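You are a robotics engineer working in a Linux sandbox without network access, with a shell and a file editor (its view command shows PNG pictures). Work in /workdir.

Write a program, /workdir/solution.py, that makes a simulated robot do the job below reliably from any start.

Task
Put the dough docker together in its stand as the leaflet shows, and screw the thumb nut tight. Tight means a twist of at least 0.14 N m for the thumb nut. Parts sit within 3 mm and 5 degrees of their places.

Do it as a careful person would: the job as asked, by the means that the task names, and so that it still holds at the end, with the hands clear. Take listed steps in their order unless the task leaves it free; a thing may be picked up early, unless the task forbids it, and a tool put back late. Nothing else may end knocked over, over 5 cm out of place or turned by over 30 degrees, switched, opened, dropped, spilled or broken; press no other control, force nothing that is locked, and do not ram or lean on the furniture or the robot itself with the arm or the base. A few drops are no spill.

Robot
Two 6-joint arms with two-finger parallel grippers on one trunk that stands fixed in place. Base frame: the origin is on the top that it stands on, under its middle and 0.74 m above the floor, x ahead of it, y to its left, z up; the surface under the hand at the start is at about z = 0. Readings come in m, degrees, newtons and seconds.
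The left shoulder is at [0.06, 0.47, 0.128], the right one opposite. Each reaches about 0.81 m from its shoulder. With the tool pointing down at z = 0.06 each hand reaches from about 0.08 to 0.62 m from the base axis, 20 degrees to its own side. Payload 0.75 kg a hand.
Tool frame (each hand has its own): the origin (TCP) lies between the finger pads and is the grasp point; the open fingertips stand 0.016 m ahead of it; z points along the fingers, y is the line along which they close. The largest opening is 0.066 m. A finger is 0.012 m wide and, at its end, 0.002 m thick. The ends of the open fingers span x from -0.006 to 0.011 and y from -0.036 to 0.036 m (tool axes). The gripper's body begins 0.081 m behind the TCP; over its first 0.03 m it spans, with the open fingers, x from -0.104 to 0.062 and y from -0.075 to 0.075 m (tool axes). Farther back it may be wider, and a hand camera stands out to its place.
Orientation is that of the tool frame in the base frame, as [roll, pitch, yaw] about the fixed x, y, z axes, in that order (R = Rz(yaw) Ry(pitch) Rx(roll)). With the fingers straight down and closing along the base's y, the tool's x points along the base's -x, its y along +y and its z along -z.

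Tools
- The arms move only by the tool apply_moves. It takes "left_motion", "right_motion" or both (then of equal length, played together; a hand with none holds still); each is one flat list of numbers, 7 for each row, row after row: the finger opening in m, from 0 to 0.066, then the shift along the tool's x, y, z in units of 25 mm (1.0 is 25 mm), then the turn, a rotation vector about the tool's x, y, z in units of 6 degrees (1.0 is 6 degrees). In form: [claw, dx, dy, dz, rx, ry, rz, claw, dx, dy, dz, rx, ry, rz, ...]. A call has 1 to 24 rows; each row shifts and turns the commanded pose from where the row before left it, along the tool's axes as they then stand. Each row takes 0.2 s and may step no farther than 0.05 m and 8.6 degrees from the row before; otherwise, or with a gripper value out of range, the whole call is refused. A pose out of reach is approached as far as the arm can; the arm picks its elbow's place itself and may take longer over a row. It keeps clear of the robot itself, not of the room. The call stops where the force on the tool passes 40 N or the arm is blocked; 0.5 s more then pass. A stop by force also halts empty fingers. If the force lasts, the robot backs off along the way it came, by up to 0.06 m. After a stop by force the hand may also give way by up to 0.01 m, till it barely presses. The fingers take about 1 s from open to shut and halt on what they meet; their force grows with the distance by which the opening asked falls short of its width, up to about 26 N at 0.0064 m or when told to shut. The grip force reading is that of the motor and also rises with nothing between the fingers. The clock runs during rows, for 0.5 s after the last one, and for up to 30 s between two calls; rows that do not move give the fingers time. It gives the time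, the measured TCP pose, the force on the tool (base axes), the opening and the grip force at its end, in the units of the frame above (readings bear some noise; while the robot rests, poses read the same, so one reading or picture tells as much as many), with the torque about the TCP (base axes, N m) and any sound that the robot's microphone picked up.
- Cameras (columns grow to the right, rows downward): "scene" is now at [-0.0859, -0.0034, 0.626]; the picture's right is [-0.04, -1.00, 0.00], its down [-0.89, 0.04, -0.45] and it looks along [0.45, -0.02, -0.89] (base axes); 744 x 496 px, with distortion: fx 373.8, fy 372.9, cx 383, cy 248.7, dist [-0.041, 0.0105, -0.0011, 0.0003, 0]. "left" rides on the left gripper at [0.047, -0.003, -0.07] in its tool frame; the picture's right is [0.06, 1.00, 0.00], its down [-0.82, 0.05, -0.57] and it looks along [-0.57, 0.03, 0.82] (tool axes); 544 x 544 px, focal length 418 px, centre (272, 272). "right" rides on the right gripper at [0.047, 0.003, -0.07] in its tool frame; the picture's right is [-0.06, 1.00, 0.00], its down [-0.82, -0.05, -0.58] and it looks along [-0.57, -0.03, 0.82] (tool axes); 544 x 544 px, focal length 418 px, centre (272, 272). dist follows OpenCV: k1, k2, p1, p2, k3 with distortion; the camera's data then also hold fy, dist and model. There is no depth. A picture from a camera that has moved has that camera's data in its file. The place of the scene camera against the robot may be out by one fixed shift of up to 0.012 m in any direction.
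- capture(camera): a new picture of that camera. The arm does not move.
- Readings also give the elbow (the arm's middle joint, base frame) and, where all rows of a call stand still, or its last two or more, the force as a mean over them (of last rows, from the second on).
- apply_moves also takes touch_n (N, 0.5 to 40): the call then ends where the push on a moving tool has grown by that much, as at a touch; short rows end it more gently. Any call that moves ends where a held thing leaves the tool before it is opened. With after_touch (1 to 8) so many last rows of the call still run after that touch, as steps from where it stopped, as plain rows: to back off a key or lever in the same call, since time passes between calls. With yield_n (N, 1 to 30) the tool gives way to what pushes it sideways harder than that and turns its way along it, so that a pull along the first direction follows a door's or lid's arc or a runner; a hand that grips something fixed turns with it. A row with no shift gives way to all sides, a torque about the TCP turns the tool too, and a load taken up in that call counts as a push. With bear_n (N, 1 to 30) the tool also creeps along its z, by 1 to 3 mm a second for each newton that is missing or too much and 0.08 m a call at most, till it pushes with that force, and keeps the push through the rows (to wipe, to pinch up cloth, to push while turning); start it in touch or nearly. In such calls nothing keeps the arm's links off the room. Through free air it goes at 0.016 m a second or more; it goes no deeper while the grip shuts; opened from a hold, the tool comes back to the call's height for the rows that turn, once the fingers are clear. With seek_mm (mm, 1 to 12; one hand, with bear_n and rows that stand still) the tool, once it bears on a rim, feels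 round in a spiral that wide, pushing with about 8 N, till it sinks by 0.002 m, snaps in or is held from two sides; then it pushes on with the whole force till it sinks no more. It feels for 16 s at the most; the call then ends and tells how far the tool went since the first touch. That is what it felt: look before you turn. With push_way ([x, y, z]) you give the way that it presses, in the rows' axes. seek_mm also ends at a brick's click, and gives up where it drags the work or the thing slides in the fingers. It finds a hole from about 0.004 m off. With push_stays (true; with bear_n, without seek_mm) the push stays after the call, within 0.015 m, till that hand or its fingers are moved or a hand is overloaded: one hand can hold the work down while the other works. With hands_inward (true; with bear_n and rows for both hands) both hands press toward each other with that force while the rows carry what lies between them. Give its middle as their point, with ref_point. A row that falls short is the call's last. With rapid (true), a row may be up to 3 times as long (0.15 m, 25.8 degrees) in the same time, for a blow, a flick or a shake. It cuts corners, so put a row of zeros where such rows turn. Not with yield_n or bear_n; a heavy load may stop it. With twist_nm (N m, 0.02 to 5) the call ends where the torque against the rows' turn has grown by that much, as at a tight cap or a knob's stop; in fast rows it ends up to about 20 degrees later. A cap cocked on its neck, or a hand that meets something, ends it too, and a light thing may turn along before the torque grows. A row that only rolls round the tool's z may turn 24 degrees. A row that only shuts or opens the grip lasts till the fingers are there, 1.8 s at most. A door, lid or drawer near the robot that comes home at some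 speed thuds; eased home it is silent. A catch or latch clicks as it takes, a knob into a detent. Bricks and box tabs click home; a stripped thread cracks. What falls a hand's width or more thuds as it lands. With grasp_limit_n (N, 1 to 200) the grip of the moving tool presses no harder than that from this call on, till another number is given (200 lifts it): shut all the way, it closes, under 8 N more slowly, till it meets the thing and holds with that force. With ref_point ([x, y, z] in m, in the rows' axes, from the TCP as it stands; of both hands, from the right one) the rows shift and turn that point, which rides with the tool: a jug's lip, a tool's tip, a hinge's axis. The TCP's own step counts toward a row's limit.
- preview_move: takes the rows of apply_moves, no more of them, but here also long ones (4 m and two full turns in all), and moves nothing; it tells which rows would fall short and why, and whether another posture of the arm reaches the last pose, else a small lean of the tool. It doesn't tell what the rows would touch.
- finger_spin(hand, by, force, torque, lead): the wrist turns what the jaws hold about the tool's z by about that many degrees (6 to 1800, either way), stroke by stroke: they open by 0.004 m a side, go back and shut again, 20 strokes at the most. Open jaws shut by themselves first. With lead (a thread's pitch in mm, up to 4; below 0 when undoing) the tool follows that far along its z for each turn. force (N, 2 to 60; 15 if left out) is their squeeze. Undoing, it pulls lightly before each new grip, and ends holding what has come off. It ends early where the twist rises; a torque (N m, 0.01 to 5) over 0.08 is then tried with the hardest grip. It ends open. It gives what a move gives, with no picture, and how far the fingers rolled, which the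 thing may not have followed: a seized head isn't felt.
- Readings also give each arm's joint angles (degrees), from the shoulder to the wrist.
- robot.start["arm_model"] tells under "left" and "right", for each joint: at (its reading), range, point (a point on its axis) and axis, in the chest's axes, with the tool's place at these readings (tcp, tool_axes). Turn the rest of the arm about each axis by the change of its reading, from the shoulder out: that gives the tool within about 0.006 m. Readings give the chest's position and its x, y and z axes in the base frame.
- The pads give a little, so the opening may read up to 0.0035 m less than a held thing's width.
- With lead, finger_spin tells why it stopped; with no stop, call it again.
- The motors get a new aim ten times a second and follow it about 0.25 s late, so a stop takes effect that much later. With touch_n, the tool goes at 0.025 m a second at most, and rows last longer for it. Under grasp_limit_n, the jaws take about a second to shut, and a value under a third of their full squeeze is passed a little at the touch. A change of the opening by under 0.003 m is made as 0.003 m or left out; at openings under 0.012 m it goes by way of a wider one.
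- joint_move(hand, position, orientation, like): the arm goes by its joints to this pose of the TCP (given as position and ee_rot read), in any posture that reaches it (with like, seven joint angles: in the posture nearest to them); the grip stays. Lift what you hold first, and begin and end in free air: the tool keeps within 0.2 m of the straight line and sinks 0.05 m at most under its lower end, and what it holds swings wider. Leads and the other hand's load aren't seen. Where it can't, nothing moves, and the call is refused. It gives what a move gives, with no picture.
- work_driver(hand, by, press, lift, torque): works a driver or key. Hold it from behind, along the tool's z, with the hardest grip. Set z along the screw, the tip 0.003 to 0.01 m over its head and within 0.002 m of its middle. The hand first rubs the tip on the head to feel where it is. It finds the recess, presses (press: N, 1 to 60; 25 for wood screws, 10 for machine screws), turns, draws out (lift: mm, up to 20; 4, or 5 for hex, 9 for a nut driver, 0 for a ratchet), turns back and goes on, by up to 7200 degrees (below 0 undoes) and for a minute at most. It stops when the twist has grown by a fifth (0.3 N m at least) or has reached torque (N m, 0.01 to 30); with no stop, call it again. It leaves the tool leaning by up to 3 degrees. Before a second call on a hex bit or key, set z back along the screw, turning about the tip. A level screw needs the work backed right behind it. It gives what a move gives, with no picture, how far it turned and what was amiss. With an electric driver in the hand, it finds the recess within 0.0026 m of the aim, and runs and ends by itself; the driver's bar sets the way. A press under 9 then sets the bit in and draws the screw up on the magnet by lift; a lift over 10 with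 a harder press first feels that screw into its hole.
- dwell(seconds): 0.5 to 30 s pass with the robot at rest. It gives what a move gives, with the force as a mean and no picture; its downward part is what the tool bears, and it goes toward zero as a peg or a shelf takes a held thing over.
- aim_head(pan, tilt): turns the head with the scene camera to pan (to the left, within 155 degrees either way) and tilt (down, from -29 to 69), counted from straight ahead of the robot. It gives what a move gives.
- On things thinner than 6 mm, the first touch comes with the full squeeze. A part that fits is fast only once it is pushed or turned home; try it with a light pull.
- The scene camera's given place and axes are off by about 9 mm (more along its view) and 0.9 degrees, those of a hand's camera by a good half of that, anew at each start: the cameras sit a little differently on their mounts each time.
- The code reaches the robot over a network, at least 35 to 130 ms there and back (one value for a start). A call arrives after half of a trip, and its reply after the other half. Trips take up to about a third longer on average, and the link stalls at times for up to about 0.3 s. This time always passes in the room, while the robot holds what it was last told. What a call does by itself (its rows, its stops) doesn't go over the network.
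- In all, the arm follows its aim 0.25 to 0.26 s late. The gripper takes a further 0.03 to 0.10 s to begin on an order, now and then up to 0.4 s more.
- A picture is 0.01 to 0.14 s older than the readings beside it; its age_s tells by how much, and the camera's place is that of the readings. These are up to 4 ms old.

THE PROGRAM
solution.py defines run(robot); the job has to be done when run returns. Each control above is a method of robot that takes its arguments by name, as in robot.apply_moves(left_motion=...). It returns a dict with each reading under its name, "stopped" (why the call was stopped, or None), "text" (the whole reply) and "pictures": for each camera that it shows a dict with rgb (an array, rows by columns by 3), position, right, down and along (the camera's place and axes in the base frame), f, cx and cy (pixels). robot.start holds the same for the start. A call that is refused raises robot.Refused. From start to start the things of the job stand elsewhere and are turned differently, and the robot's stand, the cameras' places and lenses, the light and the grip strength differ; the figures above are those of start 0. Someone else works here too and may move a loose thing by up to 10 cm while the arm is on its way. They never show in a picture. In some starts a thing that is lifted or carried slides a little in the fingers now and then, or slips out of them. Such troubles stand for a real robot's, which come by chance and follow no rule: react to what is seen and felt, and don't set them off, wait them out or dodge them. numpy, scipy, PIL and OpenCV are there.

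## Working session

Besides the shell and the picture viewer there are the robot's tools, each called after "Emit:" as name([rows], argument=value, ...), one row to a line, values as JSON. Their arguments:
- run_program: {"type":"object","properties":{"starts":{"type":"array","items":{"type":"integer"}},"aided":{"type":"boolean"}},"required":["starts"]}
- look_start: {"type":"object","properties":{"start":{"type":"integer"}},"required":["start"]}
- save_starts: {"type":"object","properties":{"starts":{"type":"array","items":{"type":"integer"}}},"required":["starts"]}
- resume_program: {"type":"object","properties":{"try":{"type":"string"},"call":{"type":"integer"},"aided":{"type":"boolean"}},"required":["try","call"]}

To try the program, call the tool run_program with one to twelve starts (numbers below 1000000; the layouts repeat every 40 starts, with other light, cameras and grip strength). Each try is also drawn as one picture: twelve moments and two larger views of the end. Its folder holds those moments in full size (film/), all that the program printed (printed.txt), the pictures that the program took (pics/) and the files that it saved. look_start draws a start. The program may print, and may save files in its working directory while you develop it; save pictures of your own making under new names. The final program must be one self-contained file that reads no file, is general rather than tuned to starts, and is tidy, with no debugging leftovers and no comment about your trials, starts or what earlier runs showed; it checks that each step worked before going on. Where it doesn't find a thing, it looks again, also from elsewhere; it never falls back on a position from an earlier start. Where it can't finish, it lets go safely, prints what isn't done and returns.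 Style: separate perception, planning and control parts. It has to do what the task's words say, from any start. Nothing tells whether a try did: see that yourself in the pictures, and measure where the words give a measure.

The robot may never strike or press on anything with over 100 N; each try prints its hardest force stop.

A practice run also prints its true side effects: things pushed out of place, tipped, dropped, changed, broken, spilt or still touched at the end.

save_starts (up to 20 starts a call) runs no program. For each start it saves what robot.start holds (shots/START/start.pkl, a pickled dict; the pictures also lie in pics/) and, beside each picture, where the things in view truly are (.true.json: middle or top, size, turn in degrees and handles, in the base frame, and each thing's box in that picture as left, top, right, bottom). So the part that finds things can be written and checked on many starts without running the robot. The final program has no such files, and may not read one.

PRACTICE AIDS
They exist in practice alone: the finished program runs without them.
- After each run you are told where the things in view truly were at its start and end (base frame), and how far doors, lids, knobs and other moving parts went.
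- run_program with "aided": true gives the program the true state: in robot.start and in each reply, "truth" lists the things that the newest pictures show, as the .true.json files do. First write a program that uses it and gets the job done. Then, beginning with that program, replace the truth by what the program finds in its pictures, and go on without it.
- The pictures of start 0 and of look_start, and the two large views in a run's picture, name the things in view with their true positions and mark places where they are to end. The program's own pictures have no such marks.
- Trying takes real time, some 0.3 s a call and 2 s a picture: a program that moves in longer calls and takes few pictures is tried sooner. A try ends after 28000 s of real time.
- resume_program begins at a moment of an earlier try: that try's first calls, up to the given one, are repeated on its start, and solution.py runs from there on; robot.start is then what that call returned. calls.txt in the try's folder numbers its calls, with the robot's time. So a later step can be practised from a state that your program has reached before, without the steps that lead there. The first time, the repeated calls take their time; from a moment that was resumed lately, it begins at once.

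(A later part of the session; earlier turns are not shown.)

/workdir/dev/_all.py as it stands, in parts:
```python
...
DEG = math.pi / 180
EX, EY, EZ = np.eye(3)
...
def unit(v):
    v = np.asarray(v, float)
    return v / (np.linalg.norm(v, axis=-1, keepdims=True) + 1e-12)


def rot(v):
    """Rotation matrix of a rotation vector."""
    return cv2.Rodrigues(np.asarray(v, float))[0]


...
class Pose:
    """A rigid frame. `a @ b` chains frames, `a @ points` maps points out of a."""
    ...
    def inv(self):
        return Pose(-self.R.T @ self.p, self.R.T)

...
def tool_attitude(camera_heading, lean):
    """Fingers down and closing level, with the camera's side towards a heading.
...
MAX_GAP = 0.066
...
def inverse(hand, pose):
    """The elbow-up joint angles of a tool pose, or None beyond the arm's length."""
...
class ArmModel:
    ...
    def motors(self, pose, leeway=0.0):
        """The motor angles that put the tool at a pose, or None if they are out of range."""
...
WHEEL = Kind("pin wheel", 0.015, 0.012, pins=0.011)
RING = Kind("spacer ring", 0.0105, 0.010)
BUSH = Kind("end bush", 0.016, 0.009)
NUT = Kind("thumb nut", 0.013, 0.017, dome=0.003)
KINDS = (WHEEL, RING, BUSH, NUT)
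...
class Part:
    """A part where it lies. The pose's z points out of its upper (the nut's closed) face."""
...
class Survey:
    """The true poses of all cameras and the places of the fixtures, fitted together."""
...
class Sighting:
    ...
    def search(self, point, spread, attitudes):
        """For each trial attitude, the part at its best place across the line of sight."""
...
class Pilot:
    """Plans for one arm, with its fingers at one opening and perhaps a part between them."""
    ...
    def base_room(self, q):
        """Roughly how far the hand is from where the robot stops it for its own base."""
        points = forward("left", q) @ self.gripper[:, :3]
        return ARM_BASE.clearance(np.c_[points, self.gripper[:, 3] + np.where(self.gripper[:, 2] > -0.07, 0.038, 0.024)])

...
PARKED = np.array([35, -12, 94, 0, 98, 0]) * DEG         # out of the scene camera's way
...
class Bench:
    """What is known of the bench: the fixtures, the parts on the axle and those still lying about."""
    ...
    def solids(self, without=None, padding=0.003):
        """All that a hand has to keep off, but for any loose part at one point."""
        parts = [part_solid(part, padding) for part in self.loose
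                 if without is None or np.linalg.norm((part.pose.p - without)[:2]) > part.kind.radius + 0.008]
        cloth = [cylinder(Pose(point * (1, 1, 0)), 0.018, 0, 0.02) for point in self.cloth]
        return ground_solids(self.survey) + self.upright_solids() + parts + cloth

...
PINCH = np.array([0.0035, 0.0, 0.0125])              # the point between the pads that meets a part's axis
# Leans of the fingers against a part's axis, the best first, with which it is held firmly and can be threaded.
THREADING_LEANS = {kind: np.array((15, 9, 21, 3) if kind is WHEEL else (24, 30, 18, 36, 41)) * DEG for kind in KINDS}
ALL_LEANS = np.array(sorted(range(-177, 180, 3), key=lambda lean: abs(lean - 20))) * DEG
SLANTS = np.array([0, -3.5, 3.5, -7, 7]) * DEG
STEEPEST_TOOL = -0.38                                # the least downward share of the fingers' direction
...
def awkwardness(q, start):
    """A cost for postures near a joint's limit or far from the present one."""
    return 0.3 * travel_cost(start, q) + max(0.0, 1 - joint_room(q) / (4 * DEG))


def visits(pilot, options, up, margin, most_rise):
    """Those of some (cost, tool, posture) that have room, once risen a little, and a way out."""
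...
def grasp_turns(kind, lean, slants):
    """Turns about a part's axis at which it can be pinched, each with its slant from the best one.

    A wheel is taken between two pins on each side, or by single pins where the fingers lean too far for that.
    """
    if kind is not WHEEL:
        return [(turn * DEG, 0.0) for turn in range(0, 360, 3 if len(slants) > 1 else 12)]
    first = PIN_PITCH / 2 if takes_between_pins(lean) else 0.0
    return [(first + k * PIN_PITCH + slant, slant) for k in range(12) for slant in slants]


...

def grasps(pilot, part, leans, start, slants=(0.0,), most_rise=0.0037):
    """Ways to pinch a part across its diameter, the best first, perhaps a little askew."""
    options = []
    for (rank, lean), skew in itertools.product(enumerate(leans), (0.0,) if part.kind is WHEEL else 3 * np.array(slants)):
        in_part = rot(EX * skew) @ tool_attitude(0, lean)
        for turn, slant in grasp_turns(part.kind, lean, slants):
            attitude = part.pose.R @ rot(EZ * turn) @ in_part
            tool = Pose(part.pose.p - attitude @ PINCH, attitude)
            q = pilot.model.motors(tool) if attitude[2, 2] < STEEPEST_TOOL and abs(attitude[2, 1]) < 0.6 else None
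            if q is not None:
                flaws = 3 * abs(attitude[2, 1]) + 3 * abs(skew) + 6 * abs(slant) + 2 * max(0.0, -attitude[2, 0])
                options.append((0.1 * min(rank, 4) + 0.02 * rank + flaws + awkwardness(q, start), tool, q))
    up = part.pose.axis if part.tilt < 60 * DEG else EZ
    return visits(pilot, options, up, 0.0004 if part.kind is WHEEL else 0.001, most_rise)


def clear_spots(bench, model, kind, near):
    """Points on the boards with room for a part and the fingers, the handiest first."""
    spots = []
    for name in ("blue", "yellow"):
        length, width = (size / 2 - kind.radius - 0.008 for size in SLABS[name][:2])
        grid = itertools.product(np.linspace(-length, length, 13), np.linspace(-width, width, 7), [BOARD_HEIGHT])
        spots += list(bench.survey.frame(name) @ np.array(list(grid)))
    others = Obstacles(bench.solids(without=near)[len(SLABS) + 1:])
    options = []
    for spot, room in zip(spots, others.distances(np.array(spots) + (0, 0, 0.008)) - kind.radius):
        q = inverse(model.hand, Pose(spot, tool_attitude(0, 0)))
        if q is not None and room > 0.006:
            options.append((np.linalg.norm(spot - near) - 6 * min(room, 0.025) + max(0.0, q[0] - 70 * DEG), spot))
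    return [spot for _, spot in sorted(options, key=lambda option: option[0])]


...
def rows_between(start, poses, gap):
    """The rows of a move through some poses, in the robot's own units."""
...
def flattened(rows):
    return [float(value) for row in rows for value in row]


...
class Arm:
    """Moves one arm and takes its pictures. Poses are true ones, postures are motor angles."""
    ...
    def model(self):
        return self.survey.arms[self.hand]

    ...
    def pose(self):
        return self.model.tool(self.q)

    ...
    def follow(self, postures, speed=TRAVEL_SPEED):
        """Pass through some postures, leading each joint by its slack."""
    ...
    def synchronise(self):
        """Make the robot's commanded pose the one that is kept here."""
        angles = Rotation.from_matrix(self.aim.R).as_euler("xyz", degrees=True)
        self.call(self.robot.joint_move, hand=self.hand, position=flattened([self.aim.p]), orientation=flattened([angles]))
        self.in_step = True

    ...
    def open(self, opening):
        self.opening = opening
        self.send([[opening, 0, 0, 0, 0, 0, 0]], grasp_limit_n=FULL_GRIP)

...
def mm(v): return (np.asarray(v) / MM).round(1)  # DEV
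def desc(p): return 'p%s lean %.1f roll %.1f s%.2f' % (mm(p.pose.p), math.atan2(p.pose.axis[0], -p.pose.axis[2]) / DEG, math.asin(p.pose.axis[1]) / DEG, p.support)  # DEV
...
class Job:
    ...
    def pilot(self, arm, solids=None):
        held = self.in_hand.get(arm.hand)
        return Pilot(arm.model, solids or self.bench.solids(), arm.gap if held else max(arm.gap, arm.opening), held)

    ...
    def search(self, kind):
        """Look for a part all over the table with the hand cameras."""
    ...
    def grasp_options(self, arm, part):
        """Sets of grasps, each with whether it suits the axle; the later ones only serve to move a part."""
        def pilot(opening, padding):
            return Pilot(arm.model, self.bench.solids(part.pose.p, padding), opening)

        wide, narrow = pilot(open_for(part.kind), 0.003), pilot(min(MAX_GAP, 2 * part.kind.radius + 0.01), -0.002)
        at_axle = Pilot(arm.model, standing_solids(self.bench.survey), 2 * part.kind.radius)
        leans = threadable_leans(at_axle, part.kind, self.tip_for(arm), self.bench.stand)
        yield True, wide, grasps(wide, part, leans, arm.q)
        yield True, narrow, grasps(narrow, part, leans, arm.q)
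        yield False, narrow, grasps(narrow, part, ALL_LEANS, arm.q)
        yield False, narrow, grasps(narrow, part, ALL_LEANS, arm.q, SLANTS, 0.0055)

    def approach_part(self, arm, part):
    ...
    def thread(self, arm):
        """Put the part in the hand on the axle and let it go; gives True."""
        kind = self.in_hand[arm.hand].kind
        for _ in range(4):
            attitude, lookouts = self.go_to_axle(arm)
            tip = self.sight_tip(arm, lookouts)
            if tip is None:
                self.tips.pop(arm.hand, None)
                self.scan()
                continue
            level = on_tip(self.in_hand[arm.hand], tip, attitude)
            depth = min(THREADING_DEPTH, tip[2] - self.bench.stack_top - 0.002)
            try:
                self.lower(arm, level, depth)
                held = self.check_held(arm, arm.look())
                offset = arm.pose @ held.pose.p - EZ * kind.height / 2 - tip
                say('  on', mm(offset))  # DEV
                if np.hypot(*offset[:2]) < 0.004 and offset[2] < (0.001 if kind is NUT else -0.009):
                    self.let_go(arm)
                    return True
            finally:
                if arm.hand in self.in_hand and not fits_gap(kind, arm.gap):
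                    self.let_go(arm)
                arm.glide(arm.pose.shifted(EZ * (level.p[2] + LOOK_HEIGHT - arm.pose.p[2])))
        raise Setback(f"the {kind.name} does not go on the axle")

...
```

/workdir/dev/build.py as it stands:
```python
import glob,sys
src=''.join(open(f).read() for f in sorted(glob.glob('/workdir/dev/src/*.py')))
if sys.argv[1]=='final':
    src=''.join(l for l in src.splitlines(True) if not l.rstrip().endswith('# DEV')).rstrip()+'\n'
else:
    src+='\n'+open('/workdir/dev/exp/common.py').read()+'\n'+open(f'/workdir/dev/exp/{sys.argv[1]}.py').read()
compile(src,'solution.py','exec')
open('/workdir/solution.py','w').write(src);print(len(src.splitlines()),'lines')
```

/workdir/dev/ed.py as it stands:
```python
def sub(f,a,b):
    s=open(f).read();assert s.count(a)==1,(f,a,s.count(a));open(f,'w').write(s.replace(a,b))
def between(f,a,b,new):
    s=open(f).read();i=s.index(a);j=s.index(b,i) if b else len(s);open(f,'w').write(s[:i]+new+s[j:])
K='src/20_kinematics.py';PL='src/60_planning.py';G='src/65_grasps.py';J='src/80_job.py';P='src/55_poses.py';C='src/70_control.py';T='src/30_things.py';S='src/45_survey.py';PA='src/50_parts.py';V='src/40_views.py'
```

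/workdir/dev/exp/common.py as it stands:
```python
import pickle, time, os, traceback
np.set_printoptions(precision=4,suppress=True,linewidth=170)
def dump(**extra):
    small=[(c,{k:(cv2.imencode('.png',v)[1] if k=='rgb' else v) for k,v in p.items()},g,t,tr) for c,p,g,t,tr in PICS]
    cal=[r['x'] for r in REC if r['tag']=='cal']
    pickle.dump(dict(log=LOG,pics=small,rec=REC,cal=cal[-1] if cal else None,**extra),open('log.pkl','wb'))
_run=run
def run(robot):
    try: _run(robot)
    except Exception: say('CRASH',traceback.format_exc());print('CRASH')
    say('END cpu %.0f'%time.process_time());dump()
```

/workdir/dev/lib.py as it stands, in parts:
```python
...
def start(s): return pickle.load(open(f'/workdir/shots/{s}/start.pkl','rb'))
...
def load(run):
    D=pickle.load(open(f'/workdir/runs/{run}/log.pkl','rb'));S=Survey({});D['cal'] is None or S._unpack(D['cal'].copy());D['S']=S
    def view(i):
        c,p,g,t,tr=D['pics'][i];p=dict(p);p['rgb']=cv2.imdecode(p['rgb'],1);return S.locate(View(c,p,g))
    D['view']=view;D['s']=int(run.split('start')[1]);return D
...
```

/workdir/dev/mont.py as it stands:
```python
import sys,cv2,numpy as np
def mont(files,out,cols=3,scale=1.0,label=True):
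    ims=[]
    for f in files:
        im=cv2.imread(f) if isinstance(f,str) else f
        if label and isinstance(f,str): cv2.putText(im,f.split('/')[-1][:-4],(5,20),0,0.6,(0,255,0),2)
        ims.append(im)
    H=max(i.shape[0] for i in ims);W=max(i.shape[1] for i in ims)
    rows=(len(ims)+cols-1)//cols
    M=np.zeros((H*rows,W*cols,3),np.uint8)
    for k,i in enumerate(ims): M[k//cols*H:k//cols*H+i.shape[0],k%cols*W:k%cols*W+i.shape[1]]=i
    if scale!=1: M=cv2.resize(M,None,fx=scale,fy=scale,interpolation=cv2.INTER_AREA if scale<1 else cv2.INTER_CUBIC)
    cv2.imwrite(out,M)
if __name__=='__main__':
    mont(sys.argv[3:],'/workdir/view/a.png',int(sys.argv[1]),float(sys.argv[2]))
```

```bash
cd /workdir/dev; python3 - <<'E'
from ed import *
between(G,'def grasps(','def clear_spots','''def grasps(pilot, part, leans, start, slants=(0.0,), asides=(0.0,), most_rise=0.0037):
    """Ways to pinch a part across its diameter, the best first.

    They may be a little askew, or off to one side, so that a finger sweeps the part to the middle as it shuts.
    """
    options = []
    for (rank, lean), skew in itertools.product(enumerate(leans), (0.0,) if part.kind is WHEEL else 3 * np.array(slants)):
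        in_part = rot(EX * skew) @ tool_attitude(0, lean)
        for (turn, slant), aside in itertools.product(grasp_turns(part.kind, lean, slants), asides):
            attitude = part.pose.R @ rot(EZ * turn) @ in_part
            tool = Pose(part.pose.p - attitude @ (PINCH + aside * EY), attitude)
            q = pilot.model.motors(tool) if attitude[2, 2] < STEEPEST_TOOL and abs(attitude[2, 1]) < 0.6 else None
            if q is not None:
                flaws = 3 * abs(attitude[2, 1]) + 3 * abs(skew) + 6 * abs(slant) + 2 * max(0.0, -attitude[2, 0])
                options.append((0.1 * min(rank, 4) + 0.02 * rank + flaws + awkwardness(q, start), tool, q))
    up = part.pose.axis if part.tilt < 60 * DEG else EZ
    return visits(pilot, options, up, 0.0004 if part.kind is WHEEL else 0.001, most_rise)


''')
sub(G,"range(0, 360, 3 if len(slants) > 1 else 12)","range(0, 360, 4 if len(slants) > 1 else 10)")
sub(G,"THREADING_LEANS = {kind: np.array((15, 9, 21, 3) if kind is WHEEL else (24, 30, 18, 36, 41)) * DEG for kind in KINDS}",
"THREADING_LEANS = {WHEEL: np.array([15, 9, 21, 3]) * DEG, NUT: np.array([12, 18, 6, 24, 30, 36]) * DEG,\n                   RING: np.array([24, 30, 18, 36, 41]) * DEG, BUSH: np.array([24, 30, 18, 36, 41]) * DEG}")
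sub(J,'''        yield False, narrow, grasps(narrow, part, ALL_LEANS, arm.q, SLANTS, 0.0055)
''','''        gaping, aside = pilot(MAX_GAP, 0.0), MAX_GAP / 2 - part.kind.radius - 0.004
        if part.kind is not WHEEL:
            yield False, gaping, grasps(gaping, part, ALL_LEANS, arm.q, asides=(-aside, aside))
        yield False, narrow, grasps(narrow, part, ALL_LEANS, arm.q, SLANTS, most_rise=0.0055)
        yield False, gaping, grasps(gaping, part, ALL_LEANS, arm.q, SLANTS, (-aside, aside), 0.0055)
''')
sub(J,"offset[2] < (0.001 if kind is NUT else -0.009)","offset[2] < (0.005 if kind is NUT else -0.009)")
E
cat > t29.py <<'E'
from lib import *
for run in ('022_start95','022_start109','022_start114','023_start215','023_start234'):
    D=load(run);r=[r for r in D['rec'] if r['tag']=='inspect'][-1];kind=[k for k in KINDS if k.name==r['kind']][0]
    part=Part(kind,Pose(*r['pose']));S=D['S'];B=Bench(S);m=S.arms['right']
    pil=Pilot(m,B.solids(),MAX_GAP);a=MAX_GAP/2-kind.radius-0.004
    for args in (dict(asides=(-a,a)),dict(slants=SLANTS,asides=(-a,a),most_rise=0.0055)):
        t=time.time();V=list(itertools.islice(grasps(pil,part,ALL_LEANS,PARKED,**args),3));print(run,len(V),'%.1fs'%(time.time()-t))
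        for v in V:
            q=m.motors(v.tool);print('   ',(q/DEG).round(1),mm(pil.base_room(q)),mm(Pilot(m,B.solids(),0.031).base_room(q)),desc(Part(kind,v.tool.inv@part.pose)))
E
python3 t29.py
```

```text
022_start95 3 0.5s
    [ 73.   -1.4 154.6  51.   56.7  32.5] -3.6 -1.3 p[  3.5 -18.5  12.5] lean 81.0 roll 0.0 s0.00
    [ 75.3  -3.8 154.8  49.6  54.6  36.5] -3.6 -1.4 p[  3.5 -18.5  12.5] lean 78.0 roll 0.0 s0.00
    [  70.2    2.2  154.    53.5   61.4 -152.9] -3.8 -1.2 p[ 3.7 18.5 12.5] lean -87.0 roll -0.0 s0.00
022_start95 3 5.6s
    [ 73.9  -0.4 153.3  49.5  57.6  33.9] -0.9 2.0 p[  3.5 -18.5  12.5] lean 81.0 roll 0.0 s0.00
    [ 75.5   0.3 151.7  48.   58.9  25.4] 5.4 8.8 p[  3.5 -18.5  12.5] lean 81.0 roll 10.5 s0.00
    [ 72.3  -2.6 155.9  52.7  55.9  31.3] -6.2 -5.1 p[  2.9 -18.5  12.6] lean 81.0 roll 0.0 s0.00
022_start109 3 0.5s
    [ 74.8   2.7 148.5  42.4  62.6  32.8] 7.5 13.6 p[  3.2 -18.5  12.6] lean 78.0 roll -0.0 s0.00
    [ 70.   -2.5 154.8  49.4  58.8  27.3] -6.9 -4.2 p[  1.5 -18.5  12.9] lean 78.0 roll -0.0 s0.00
    [ 72.2  -5.1 155.2  48.1  56.8  31. ] -7.1 -4.6 p[  1.9 -18.5  12.9] lean 75.0 roll -0.0 s0.00
022_start109 3 5.9s
    [ 73.8   1.6 149.8  43.7  61.8  31.8] 4.6 9.9 p[  2.8 -18.5  12.6] lean 78.0 roll -0.0 s0.00
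    [ 71.9  -0.4 152.3  46.4  60.2  29.6] -1.0 2.7 p[  2.3 -18.5  12.8] lean 78.0 roll -0.0 s0.00
    [ 74.   -2.8 152.7  45.2  58.2  33. ] -1.2 2.6 p[  2.8 -18.5  12.7] lean 75.0 roll -0.0 s0.00
022_start114 3 0.6s
    [ 72.   -2.6 155.6  50.6  56.9  33.4] -9.7 -7.4 p[  2.7 -13.   12.9] lean 66.0 roll 0.0 s0.00
    [ 74.5  -4.9 155.8  49.   54.7  37.7] -9.4 -7.1 p[  3.1 -13.   12.7] lean 63.0 roll 0.0 s0.00
    [  73.2    5.2  148.9   46.1   65.8 -148. ] 3.9 9.4 p[ 5.1 13.  13. ] lean -72.0 roll -0.0 s0.00
022_start114 3 6.5s
    [ 74.9   1.5 150.7  44.7  60.3  36. ] 1.2 5.9 p[  3.5 -13.   12.5] lean 66.0 roll 0.0 s0.00
    [ 74.9   1.  151.   45.5  60.4  24.5] 2.8 7.3 p[  3.5 -13.   12.5] lean 66.0 roll 10.5 s0.00
    [ 72.   -2.6 155.6  50.6  56.9  33.4] -9.7 -7.4 p[  2.7 -13.   12.9] lean 66.0 roll 0.0 s0.00
023_start215 3 0.6s
    [ 71.3  -4.3 157.5  54.2  55.1  30.4] -9.5 -9.5 p[  3.5 -18.5  12.5] lean 78.0 roll -0.0 s0.00
    [ 69.6  -2.5 157.2  55.4  57.6  27.4] -9.6 -9.6 p[  0.1 -18.5  13. ] lean 81.0 roll -0.0 s0.00
    [  71.6    5.8  150.2   50.3   66.  -150.8] 3.5 7.8 p[ 6.9 18.5 12.7] lean -87.0 roll 0.0 s0.00
023_start215 3 5.9s
    [ 72.4   0.3 153.3  50.7  59.9  31.6] -1.7 1.1 p[ -0.2 -18.5  13.1] lean 81.0 roll -0.0 s0.00
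    [ 73.9  -1.2 153.5  49.4  57.6  34.3] -1.7 1.1 p[  3.5 -18.5  12.5] lean 78.0 roll -0.0 s0.00
    [ 74.    1.  151.8  49.3  61.2  23.1] 4.7 8.0 p[  0.1 -19.1  13. ] lean 81.0 roll 10.5 s0.00
023_start234 3 0.5s
    [ 72.9  -0.5 153.6  47.8  58.8  33.5] -6.6 -3.2 p[  3.5 -13.   12.5] lean 66.0 roll 0.0 s0.00
    [ 75.2  -2.8 153.8  46.3  56.8  37.4] -6.2 -2.8 p[  3.5 -13.   12.5] lean 63.0 roll 0.0 s0.00
    [  74.4    7.2  146.9   43.5   67.7 -147.8] 7.8 14.6 p[ 3.5 13.  12.5] lean -72.0 roll -0.0 s0.00
023_start234 3 6.1s
    [ 73.    2.5 150.8  46.   63.2  32.8] -1.1 3.7 p[ -1.1 -13.   14.3] lean 69.0 roll 0.0 s0.00
    [ 74.5   1.3 151.1  44.9  60.6  34.9] -0.9 3.8 p[  3.5 -13.   12.5] lean 66.0 roll 0.0 s0.00
    [ 71.3   0.8 153.3  48.9  61.4  31.1] -6.9 -3.4 p[ -0.7 -13.   14.1] lean 69.0 roll 0.0 s0.00
```

```bash
cd /workdir/dev; cat > exp/e7.py <<'E'
import re
def run(robot):
    rng=np.random.default_rng(int(abs(robot.start['left_position'][0])*1e4))
    S=Survey({});out=[];h='right';a=Arm(robot,h,S)
    def short(poses,gap):
        rows=rows_between(a.aim,poses,gap)
        try: t=robot.preview_move(right_motion=flattened(rows))['text']
        except robot.Refused as e: return -1,str(e)
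        m=re.search(r'fall short: row (\d+)',t)
        return (int(m[1])-1 if m else None),t
    for fam,q6 in enumerate((30,-150,-60,120)):
        a.follow([np.array([62,-5,120,25,70,q6])*DEG]);a.synchronise();n=0
        while n<(90 if fam<2 else 30):
            if n%15==0: a.open((0.066,0.03)[(n//15)%2])
            steep=rng.uniform(22,55)*DEG;yaw=rng.uniform(-15,30)*DEG;z=np.array([-math.cos(steep)*math.cos(yaw),-math.cos(steep)*math.sin(yaw),-math.sin(steep)])
            y=unit(np.cross(z,EZ));R=np.c_[np.cross(y,z),y,z]@rot(EZ*rng.uniform(0,2*math.pi))
            if fam<2 and abs(R[2,1])>0.5: continue
            q1=rng.uniform(68,75.5)*DEG;hz=rng.uniform(0.008,0.02)
            def at(r): return Pose(np.r_[0.06+r*math.cos(q1)+0.2*z[0],-0.47+r*math.sin(q1)+0.2*z[1],hz]-np.r_[0,0,(R@PINCH)[2]],R)
            q=inverse(h,at(0.18))
            if q is None or abs(q[5]/DEG-q6)>45 or abs(q[5])>168*DEG: continue
            rs=np.arange(0.27,0.10,-0.008);k,t=short([at(r) for r in rs],a.opening);n+=1
            if k is None or k<1: out.append((None,None,a.opening,t));continue
            fine=np.linspace(rs[k-1],rs[k],9);j,t=short([at(0.27)]+[at(r) for r in fine],a.opening)
            if j is None or j<2: out.append((None,None,a.opening,t));continue
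            r=(fine[j-1]+fine[j-2])/2;out.append((inverse(h,at(r)),r,a.opening,t))
    pickle.dump((out,robot.start['arm_model']),open('prev.pkl','wb'))
E
python3 build.py e7
```

```text
2205 lines
```

Emit:
run_program(starts=[215,234], aided=true)

```text
start 215: the program ran to its end; ended at 124 s after 581 calls; force stops 0; side effects: none; picture: runs/024_start215/film.png
truly, at the start (base frame, m): end bush middle [0.043, -0.297, 0.013], turned -99.0 degrees; pin wheel middle [0.029, 0.193, 0.014], turned -90.0 degrees; spacer ring middle [0.181, -0.243, 0.013], turned -171.0 degrees; pin wheel middle [0.08, 0.276, 0.014], turned 162.0 degrees; spacer ring middle [-0.034, -0.311, 0.01], turned 94.0 degrees; pin wheel middle [0.117, 0.193, 0.014], turned -90.0 degrees; spacer ring middle [-0.007, -0.254, 0.013], turned 130.0 degrees; pin wheel middle [-0.024, 0.277, 0.012], turned -122.0 degrees; spacer ring middle [0.004, -0.173, 0.013], turned -157.0 degrees; pin wheel middle [0.231, 0.174, 0.014], turned 166.0 degrees; end bush middle [0.185, -0.317, 0.012], turned 8.0 degrees; thumb nut middle [0.234, -0.279, 0.017], turned -71.0 degrees; docker handle middle [0.167, -0.024, 0.084], turned -90.0 degrees; yellow parts board middle [0.107, -0.24, 0.004], turned -90.0 degrees; dough docker leaflet middle [0.384, 0.055, 0.133], turned -91.0 degrees; docker stand middle [0.167, -0.01, 0.045], turned -90.0 degrees
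truly, at the end (base frame, m): end bush middle [0.043, -0.297, 0.013], turned -99.0 degrees; pin wheel middle [0.029, 0.193, 0.014], turned -90.0 degrees; spacer ring middle [0.181, -0.243, 0.013], turned -171.0 degrees; pin wheel middle [0.08, 0.276, 0.014], turned 162.0 degrees; spacer ring middle [-0.034, -0.311, 0.01], turned 94.0 degrees; pin wheel middle [0.117, 0.193, 0.014], turned -90.0 degrees; spacer ring middle [-0.007, -0.254, 0.013], turned 130.0 degrees; pin wheel middle [-0.024, 0.277, 0.012], turned -122.0 degrees; spacer ring middle [0.004, -0.173, 0.013], turned -157.0 degrees; pin wheel middle [0.231, 0.174, 0.014], turned 166.0 degrees; end bush middle [0.185, -0.317, 0.012], turned 8.0 degrees; yellow parts board middle [0.107, -0.24, 0.004], turned -90.0 degrees; docker handle middle [0.167, -0.024, 0.084], turned -90.0 degrees; docker stand middle [0.167, -0.01, 0.045], turned -90.0 degrees; dough docker leaflet middle [0.384, 0.055, 0.133], turned -91.0 degrees; napkin middle [0.312, -0.521, 0.016], its own corners [[0.353, -0.553, 0.001], [0.301, -0.612, 0.016], [0.208, -0.491, 0.001], [0.41, -0.395, 0.001]], 34% lying open

start 234: the program ran to its end; ended at 185 s after 626 calls; force stops 0; side effects: none; picture: runs/024_start234/film.png
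truly, at the start (base frame, m): end bush middle [0.047, -0.22, 0.013], turned 138.0 degrees; pin wheel middle [-0.017, 0.237, 0.014], turned 7.0 degrees; spacer ring middle [0.17, -0.197, 0.013], turned 90.0 degrees; pin wheel middle [0.072, 0.287, 0.014], turned -90.0 degrees; spacer ring middle [0.174, -0.305, 0.013], turned 82.0 degrees; pin wheel middle [0.12, 0.146, 0.014], turned 89.0 degrees; spacer ring middle [0.097, -0.171, 0.013], turned 104.0 degrees; pin wheel middle [0.162, 0.287, 0.014], turned -90.0 degrees; spacer ring middle [0.229, -0.175, 0.013], turned -138.0 degrees; pin wheel middle [0.205, 0.193, 0.014], turned -90.0 degrees; end bush middle [-0.036, -0.302, 0.01], turned -162.0 degrees; thumb nut middle [0.075, -0.281, 0.017], turned -172.0 degrees; docker handle middle [0.167, -0.024, 0.084], turned -90.0 degrees; dough docker leaflet middle [0.388, -0.004, 0.133], turned -86.0 degrees; docker stand middle [0.167, -0.01, 0.045], turned -90.0 degrees; blue wheel board middle [0.117, 0.24, 0.004], turned -90.0 degrees
truly, at the end (base frame, m): end bush middle [0.047, -0.22, 0.013], turned 138.0 degrees; pin wheel middle [-0.017, 0.237, 0.014], turned 7.0 degrees; spacer ring middle [0.17, -0.197, 0.013], turned 90.0 degrees; pin wheel middle [0.072, 0.287, 0.014], turned -90.0 degrees; spacer ring middle [0.174, -0.305, 0.013], turned 82.0 degrees; pin wheel middle [0.12, 0.146, 0.014], turned 89.0 degrees; spacer ring middle [0.097, -0.171, 0.013], turned 104.0 degrees; pin wheel middle [0.162, 0.287, 0.014], turned -90.0 degrees; spacer ring middle [0.229, -0.175, 0.013], turned -138.0 degrees; pin wheel middle [0.205, 0.193, 0.014], turned -90.0 degrees; end bush middle [-0.036, -0.302, 0.01], turned -162.0 degrees; thumb nut middle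 [0.075, -0.281, 0.017], turned -172.0 degrees; docker handle middle [0.167, -0.024, 0.084], turned -90.0 degrees; yellow parts board middle [0.107, -0.24, 0.004], turned -90.0 degrees; docker stand middle [0.167, -0.01, 0.045], turned -90.0 degrees; dough docker leaflet middle [0.388, -0.004, 0.133], turned -86.0 degrees
```

```bash
cd /workdir/dev; ls; wc -l src/*
```

```text
_all.py
base.py
build.py
ed.py
ev.py
exp
fing.pkl
fing.py
gt.py
kin.py
layouts.py
lib.py
mont.py
nutset.pkl
nutset.py
p1.py
scan.py
scene_cal.pkl
src
t1.py
t10.py
t11.py
t12.py
t13.py
t14.py
t15.py
t16.py
t17.py
t18.py
t19.py
t2.py
t20.py
t21.py
t22.py
t23.py
t24.py
t25.py
t26.py
t27.py
t28.py
t29.py
t3.py
t30.py
t31.py
t32.py
t33.py
t34.pkl
t34.py
t35.py
t36.py
t37.py
t38.py
t39.py
t4.py
t40.py
t41.py
t5.py
t6.py
t7.py
t8.py
t9.py
t_cal.py
u.py
    98 src/10_geometry.py
   106 src/20_kinematics.py
    51 src/30_things.py
    99 src/40_views.py
   200 src/45_survey.py
    85 src/50_parts.py
   283 src/55_poses.py
   225 src/60_planning.py
   254 src/65_grasps.py
   220 src/70_control.py
   544 src/80_job.py
  2165 total
```

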